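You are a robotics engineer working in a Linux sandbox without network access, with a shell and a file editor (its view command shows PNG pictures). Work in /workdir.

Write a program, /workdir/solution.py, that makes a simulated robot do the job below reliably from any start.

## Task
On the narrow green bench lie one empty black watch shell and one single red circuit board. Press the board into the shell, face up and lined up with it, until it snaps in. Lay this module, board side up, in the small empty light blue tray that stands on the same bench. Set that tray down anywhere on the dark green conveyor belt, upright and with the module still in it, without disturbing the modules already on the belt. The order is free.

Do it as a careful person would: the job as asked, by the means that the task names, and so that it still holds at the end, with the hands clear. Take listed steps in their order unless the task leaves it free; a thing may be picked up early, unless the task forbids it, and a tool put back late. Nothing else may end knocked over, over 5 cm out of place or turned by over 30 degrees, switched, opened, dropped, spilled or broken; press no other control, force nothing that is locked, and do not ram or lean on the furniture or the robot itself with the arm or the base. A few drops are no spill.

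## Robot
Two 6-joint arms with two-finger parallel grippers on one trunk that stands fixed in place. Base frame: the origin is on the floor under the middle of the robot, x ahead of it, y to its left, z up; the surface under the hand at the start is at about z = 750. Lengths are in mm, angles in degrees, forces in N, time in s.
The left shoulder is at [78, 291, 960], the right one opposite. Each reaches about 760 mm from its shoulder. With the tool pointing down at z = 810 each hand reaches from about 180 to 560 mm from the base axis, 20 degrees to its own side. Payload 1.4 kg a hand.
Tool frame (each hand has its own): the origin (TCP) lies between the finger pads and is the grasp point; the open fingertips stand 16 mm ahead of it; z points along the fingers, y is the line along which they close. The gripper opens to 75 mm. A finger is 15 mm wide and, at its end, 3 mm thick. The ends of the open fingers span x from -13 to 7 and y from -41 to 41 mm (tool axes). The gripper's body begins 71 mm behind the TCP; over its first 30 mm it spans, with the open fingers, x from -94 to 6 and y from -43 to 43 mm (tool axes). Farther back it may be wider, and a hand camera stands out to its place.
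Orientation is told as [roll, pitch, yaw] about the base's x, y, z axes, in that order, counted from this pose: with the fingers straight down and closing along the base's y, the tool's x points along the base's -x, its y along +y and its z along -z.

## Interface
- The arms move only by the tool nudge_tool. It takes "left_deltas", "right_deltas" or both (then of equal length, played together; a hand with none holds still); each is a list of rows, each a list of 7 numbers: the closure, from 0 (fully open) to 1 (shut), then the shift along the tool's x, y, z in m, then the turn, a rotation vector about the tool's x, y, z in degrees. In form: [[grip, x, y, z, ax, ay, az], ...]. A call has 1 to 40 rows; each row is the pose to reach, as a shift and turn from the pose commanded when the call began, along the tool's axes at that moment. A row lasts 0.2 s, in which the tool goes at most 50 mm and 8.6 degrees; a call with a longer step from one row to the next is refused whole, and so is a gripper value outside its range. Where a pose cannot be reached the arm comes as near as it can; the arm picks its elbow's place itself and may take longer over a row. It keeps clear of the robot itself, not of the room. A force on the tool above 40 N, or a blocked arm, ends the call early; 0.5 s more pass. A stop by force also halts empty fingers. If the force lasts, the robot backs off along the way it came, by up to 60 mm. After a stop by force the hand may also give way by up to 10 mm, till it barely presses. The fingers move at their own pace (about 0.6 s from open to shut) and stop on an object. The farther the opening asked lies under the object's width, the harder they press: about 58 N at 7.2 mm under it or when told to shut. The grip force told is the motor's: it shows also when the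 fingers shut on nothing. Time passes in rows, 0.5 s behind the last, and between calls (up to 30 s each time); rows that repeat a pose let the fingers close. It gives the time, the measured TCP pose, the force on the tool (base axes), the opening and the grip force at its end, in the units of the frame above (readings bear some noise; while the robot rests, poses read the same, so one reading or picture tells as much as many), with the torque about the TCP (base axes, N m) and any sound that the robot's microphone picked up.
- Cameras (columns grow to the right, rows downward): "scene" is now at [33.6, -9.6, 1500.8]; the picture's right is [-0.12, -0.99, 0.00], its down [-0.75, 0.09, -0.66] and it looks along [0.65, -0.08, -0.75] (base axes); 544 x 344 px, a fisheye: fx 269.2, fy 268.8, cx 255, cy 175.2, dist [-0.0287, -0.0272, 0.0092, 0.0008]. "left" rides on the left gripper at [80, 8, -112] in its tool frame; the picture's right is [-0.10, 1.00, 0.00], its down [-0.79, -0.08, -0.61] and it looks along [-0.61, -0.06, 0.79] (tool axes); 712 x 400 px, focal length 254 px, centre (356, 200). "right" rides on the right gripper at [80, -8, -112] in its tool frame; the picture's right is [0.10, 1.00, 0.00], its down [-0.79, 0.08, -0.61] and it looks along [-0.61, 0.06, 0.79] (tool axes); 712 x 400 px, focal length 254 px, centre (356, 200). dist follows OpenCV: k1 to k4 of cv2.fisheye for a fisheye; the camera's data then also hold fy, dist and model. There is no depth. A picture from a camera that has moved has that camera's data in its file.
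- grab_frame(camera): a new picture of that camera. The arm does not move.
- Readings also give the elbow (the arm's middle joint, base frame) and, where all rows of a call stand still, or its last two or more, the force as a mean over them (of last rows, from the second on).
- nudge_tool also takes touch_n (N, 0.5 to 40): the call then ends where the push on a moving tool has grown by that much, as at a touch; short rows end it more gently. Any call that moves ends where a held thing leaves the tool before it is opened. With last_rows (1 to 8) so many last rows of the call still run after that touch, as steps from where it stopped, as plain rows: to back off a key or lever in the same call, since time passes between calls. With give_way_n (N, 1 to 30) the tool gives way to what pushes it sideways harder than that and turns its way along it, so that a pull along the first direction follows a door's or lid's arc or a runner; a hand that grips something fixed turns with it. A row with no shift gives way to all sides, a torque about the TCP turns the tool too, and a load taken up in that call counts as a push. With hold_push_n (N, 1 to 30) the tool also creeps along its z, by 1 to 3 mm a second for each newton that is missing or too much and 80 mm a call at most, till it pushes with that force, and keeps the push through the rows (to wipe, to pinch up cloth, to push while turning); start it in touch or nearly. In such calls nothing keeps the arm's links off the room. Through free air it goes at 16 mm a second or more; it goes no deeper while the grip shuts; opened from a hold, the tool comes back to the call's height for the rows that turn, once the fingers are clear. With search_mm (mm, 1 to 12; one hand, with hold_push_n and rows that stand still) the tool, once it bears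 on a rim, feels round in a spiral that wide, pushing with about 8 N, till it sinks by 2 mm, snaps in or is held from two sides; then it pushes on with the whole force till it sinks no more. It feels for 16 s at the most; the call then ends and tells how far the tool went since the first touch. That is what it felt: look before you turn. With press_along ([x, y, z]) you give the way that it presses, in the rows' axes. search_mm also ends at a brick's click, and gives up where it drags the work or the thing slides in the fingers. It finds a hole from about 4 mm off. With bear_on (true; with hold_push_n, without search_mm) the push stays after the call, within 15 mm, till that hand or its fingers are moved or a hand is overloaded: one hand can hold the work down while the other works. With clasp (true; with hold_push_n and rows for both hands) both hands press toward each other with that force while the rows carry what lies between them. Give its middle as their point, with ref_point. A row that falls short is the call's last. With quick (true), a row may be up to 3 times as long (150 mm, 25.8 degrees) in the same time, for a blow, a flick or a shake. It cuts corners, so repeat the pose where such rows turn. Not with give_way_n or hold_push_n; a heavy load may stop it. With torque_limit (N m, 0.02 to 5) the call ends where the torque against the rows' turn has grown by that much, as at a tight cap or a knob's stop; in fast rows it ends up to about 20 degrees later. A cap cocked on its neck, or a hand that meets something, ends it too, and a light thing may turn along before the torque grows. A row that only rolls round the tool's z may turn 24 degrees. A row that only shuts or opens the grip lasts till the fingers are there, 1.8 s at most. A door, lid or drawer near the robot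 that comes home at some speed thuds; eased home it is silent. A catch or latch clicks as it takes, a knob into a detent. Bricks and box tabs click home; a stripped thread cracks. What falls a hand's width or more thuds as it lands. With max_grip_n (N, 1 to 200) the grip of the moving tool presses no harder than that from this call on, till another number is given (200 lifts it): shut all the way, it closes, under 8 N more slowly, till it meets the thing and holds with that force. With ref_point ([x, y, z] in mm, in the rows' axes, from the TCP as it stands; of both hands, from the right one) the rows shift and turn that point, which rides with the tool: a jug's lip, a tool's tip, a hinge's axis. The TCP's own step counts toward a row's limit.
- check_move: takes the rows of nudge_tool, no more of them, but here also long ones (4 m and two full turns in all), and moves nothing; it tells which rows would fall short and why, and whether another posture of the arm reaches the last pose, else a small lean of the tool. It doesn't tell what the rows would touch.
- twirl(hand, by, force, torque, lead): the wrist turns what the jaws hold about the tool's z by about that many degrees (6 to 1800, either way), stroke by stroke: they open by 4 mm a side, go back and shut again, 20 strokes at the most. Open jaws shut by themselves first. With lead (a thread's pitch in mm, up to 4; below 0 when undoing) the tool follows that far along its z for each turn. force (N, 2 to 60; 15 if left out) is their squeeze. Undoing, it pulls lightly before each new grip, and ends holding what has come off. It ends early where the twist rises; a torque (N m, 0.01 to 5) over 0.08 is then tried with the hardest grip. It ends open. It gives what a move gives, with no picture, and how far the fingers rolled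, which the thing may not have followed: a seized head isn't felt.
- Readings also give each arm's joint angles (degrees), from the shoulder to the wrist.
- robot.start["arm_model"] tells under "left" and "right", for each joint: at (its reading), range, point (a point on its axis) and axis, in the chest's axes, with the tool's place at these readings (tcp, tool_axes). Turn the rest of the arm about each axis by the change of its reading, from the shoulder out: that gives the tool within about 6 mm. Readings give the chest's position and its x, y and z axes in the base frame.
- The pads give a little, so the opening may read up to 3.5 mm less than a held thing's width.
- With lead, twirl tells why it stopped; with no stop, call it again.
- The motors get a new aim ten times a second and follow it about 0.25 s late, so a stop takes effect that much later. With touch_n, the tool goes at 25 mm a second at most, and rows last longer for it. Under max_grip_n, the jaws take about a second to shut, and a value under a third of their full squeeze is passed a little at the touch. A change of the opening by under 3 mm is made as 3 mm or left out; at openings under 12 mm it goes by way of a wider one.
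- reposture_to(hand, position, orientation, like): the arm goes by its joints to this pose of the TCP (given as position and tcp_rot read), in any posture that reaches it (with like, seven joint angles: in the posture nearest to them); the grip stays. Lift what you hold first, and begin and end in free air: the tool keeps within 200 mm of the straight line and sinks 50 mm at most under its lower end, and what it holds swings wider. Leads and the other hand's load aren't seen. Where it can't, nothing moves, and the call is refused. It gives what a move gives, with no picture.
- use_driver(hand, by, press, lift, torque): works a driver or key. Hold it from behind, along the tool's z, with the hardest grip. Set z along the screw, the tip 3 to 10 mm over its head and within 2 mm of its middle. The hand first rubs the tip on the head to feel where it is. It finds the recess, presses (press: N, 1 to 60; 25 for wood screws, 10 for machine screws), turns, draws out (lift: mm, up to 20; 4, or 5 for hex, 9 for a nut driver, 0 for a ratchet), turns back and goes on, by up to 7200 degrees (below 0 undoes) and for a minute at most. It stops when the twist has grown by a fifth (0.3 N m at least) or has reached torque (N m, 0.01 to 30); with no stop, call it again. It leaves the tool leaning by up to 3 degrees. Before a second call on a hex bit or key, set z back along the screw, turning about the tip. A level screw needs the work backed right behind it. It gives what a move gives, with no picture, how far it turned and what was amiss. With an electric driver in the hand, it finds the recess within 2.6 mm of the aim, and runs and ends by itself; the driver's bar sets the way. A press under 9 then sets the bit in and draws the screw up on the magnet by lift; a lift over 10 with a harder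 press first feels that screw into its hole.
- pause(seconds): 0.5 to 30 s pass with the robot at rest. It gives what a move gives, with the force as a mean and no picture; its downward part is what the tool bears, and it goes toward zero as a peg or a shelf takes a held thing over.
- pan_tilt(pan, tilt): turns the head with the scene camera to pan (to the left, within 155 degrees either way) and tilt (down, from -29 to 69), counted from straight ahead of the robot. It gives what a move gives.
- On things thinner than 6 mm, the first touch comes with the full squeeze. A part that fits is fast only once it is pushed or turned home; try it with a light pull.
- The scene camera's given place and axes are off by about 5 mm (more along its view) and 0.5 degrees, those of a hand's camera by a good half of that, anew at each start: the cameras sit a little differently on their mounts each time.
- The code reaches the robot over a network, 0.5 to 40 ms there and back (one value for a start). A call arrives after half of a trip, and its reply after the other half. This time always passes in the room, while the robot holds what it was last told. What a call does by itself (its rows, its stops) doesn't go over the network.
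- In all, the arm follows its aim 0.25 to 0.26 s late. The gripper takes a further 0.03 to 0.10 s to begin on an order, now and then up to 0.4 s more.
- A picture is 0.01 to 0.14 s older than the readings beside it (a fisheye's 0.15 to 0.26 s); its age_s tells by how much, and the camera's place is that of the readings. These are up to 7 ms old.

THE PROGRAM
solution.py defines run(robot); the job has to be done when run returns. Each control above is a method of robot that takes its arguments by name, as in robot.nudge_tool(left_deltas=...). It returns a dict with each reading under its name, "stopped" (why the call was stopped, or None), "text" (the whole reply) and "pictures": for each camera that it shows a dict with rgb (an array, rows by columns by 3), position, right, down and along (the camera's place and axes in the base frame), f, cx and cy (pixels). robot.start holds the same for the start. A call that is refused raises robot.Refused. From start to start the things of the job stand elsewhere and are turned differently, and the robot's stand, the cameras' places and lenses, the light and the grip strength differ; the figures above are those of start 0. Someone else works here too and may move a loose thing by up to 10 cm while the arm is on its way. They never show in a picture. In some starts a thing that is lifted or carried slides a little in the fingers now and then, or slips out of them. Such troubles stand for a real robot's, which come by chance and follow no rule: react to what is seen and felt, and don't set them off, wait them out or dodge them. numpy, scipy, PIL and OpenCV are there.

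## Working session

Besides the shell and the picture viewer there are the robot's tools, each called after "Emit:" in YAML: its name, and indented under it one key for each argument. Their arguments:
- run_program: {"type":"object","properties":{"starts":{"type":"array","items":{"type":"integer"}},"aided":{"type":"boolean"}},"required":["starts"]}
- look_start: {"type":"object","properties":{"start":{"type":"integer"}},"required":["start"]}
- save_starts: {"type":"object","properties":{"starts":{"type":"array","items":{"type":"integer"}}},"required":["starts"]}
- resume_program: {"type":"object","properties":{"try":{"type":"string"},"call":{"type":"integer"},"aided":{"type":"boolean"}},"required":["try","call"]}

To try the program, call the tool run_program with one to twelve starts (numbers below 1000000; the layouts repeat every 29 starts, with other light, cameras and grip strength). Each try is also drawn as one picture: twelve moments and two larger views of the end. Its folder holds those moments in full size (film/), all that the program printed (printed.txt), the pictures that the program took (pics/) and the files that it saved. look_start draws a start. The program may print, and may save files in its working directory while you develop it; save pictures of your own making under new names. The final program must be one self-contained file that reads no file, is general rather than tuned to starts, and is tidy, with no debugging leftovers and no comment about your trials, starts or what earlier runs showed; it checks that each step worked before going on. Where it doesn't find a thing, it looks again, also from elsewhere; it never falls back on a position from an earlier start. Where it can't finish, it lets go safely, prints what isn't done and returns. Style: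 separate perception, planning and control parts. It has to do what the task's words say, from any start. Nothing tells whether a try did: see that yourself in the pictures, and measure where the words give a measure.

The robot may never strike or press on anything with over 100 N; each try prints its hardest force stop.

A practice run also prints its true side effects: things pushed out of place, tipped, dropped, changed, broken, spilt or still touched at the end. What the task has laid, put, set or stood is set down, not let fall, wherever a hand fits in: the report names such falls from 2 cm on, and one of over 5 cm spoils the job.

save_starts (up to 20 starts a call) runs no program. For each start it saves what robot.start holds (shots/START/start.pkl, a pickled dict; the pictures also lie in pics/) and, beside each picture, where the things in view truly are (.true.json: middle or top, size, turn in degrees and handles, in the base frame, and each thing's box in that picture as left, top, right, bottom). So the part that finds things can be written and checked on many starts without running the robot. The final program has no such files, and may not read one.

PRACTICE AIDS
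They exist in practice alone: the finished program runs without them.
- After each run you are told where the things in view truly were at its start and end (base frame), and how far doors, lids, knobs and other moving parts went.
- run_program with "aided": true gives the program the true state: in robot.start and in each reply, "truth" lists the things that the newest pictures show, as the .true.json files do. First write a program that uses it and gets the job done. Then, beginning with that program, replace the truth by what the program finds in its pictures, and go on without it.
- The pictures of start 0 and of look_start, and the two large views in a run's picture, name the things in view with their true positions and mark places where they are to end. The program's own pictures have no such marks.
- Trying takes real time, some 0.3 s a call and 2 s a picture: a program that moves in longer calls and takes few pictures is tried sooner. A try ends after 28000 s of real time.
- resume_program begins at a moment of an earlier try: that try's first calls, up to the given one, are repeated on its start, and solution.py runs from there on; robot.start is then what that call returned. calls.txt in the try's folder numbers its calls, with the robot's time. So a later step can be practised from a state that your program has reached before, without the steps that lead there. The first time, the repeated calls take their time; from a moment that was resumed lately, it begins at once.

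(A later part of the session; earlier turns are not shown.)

View /workdir/dev/out/end_hand.png

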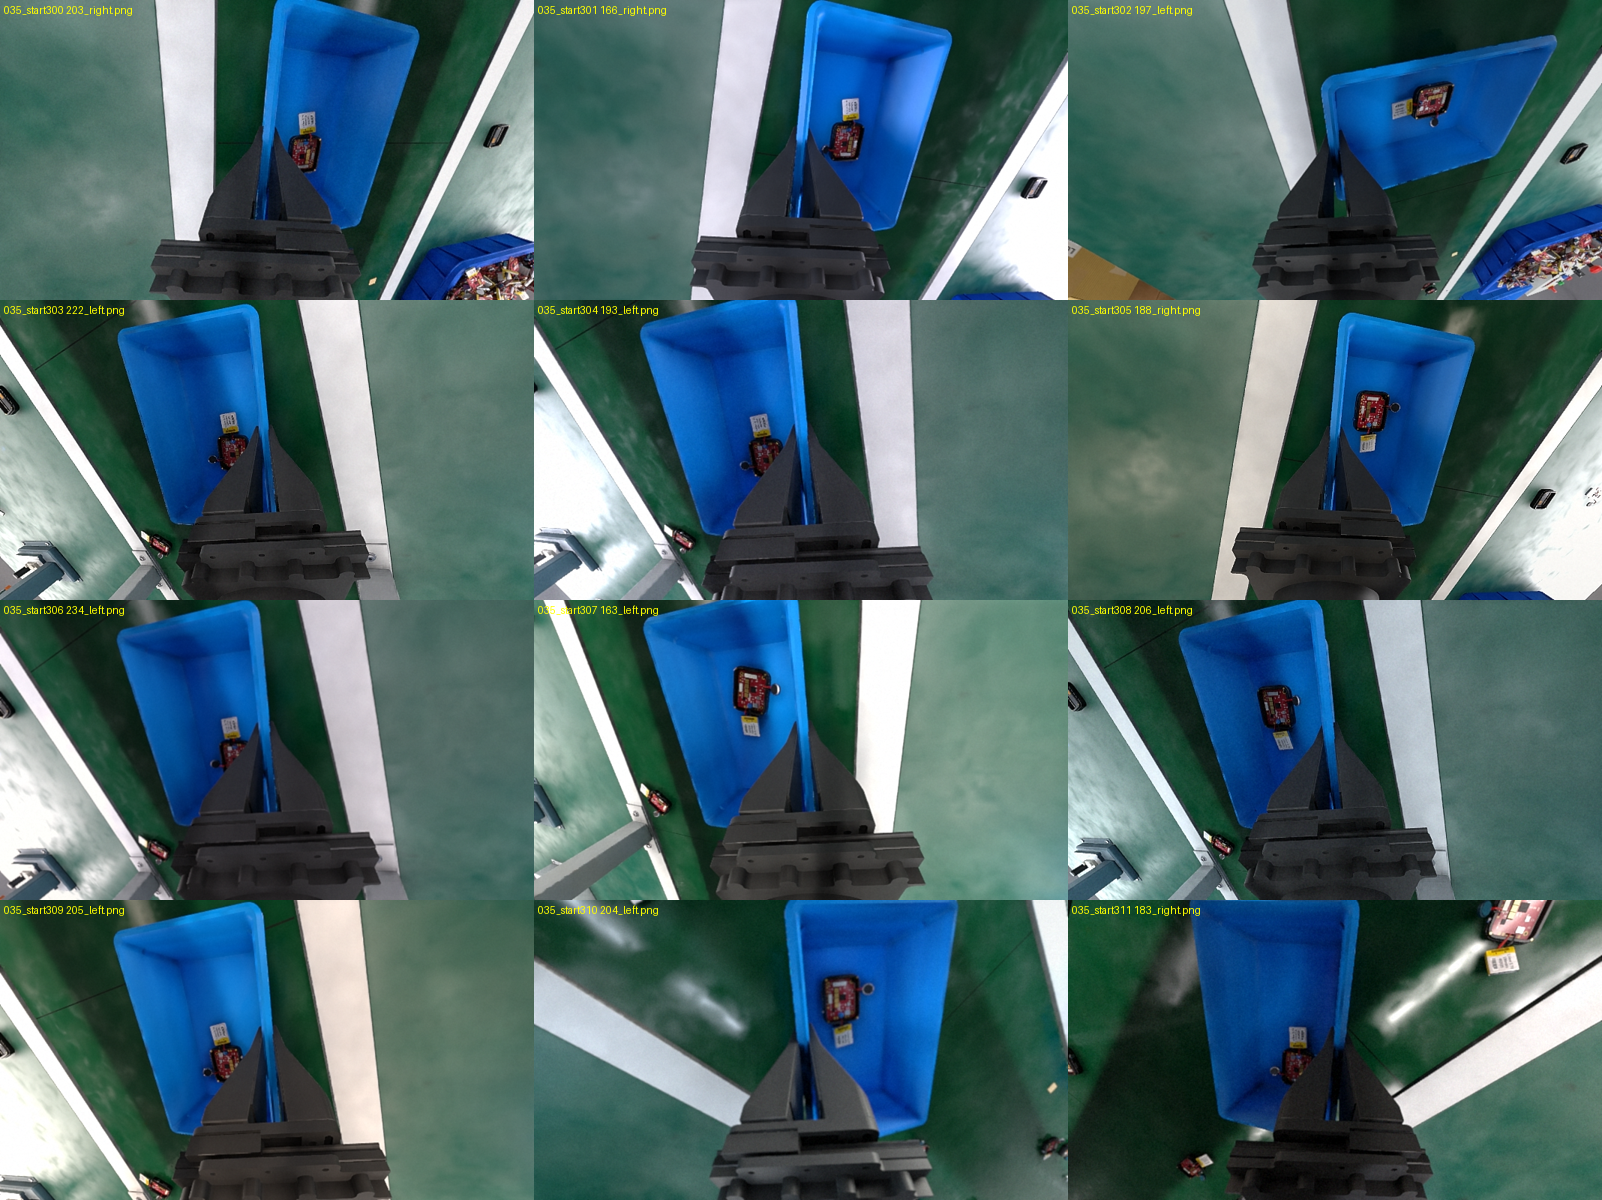

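View /workdir/dev/out/end_head.png

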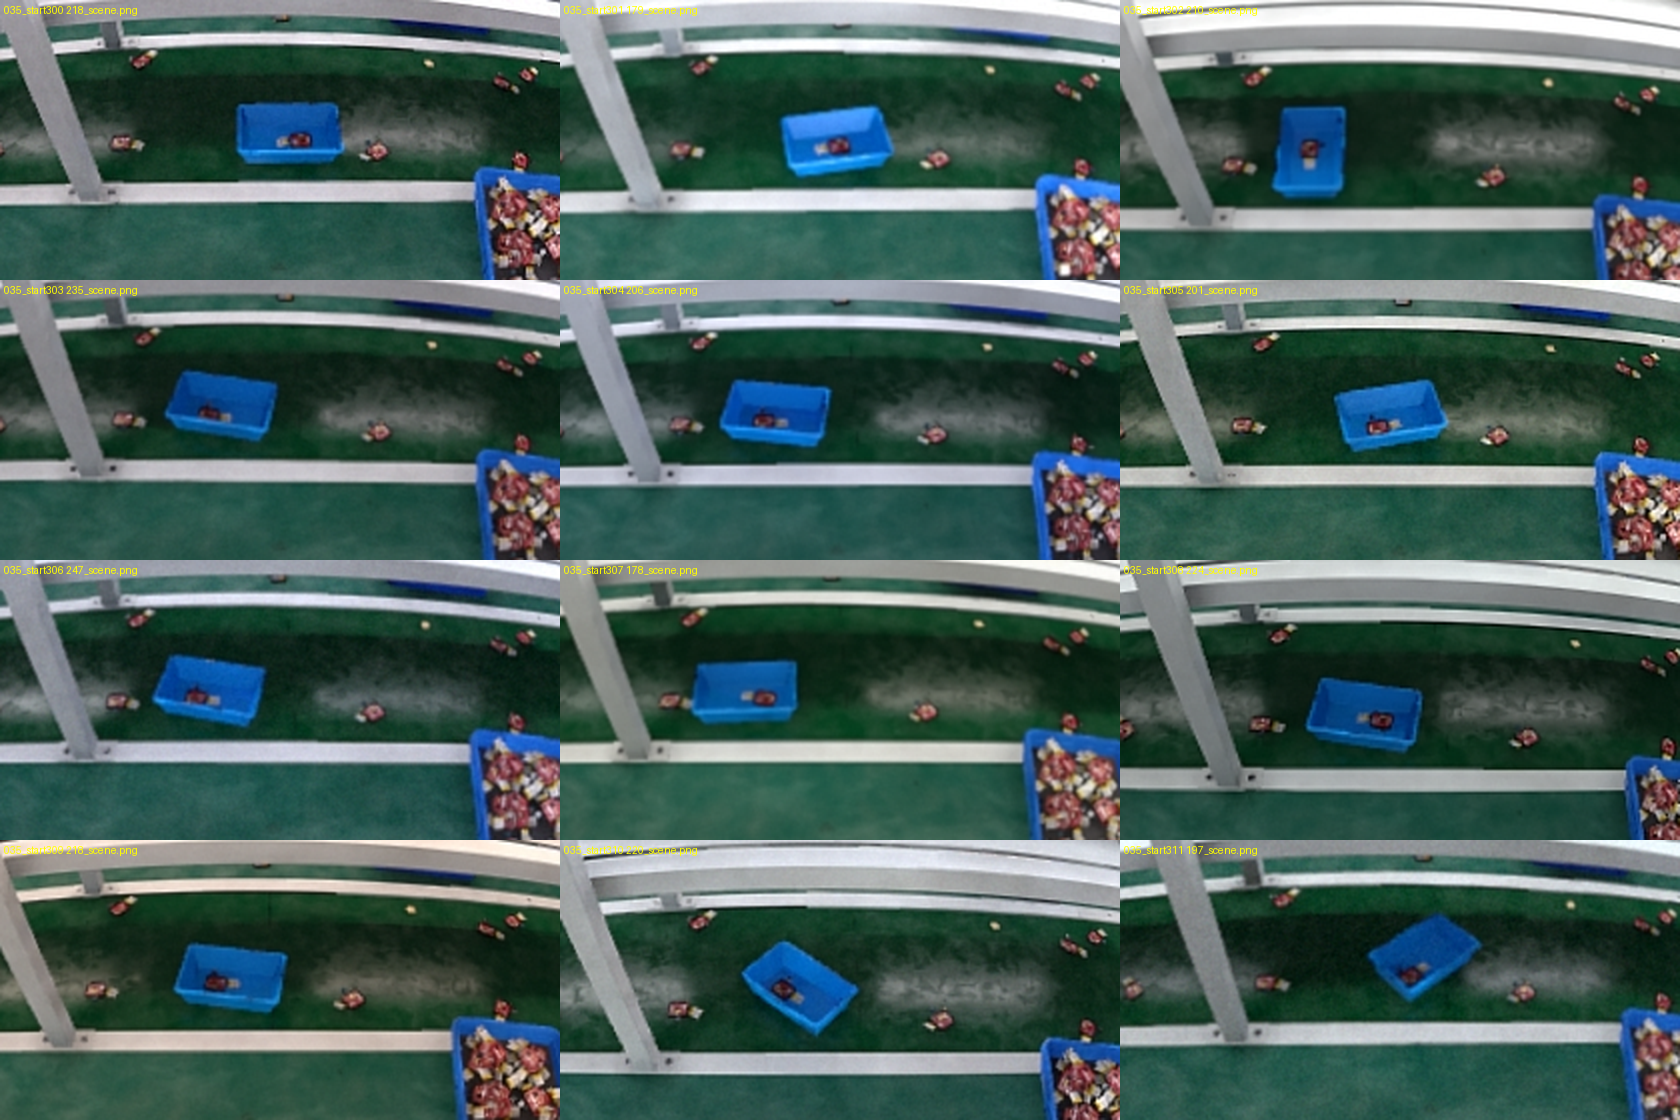

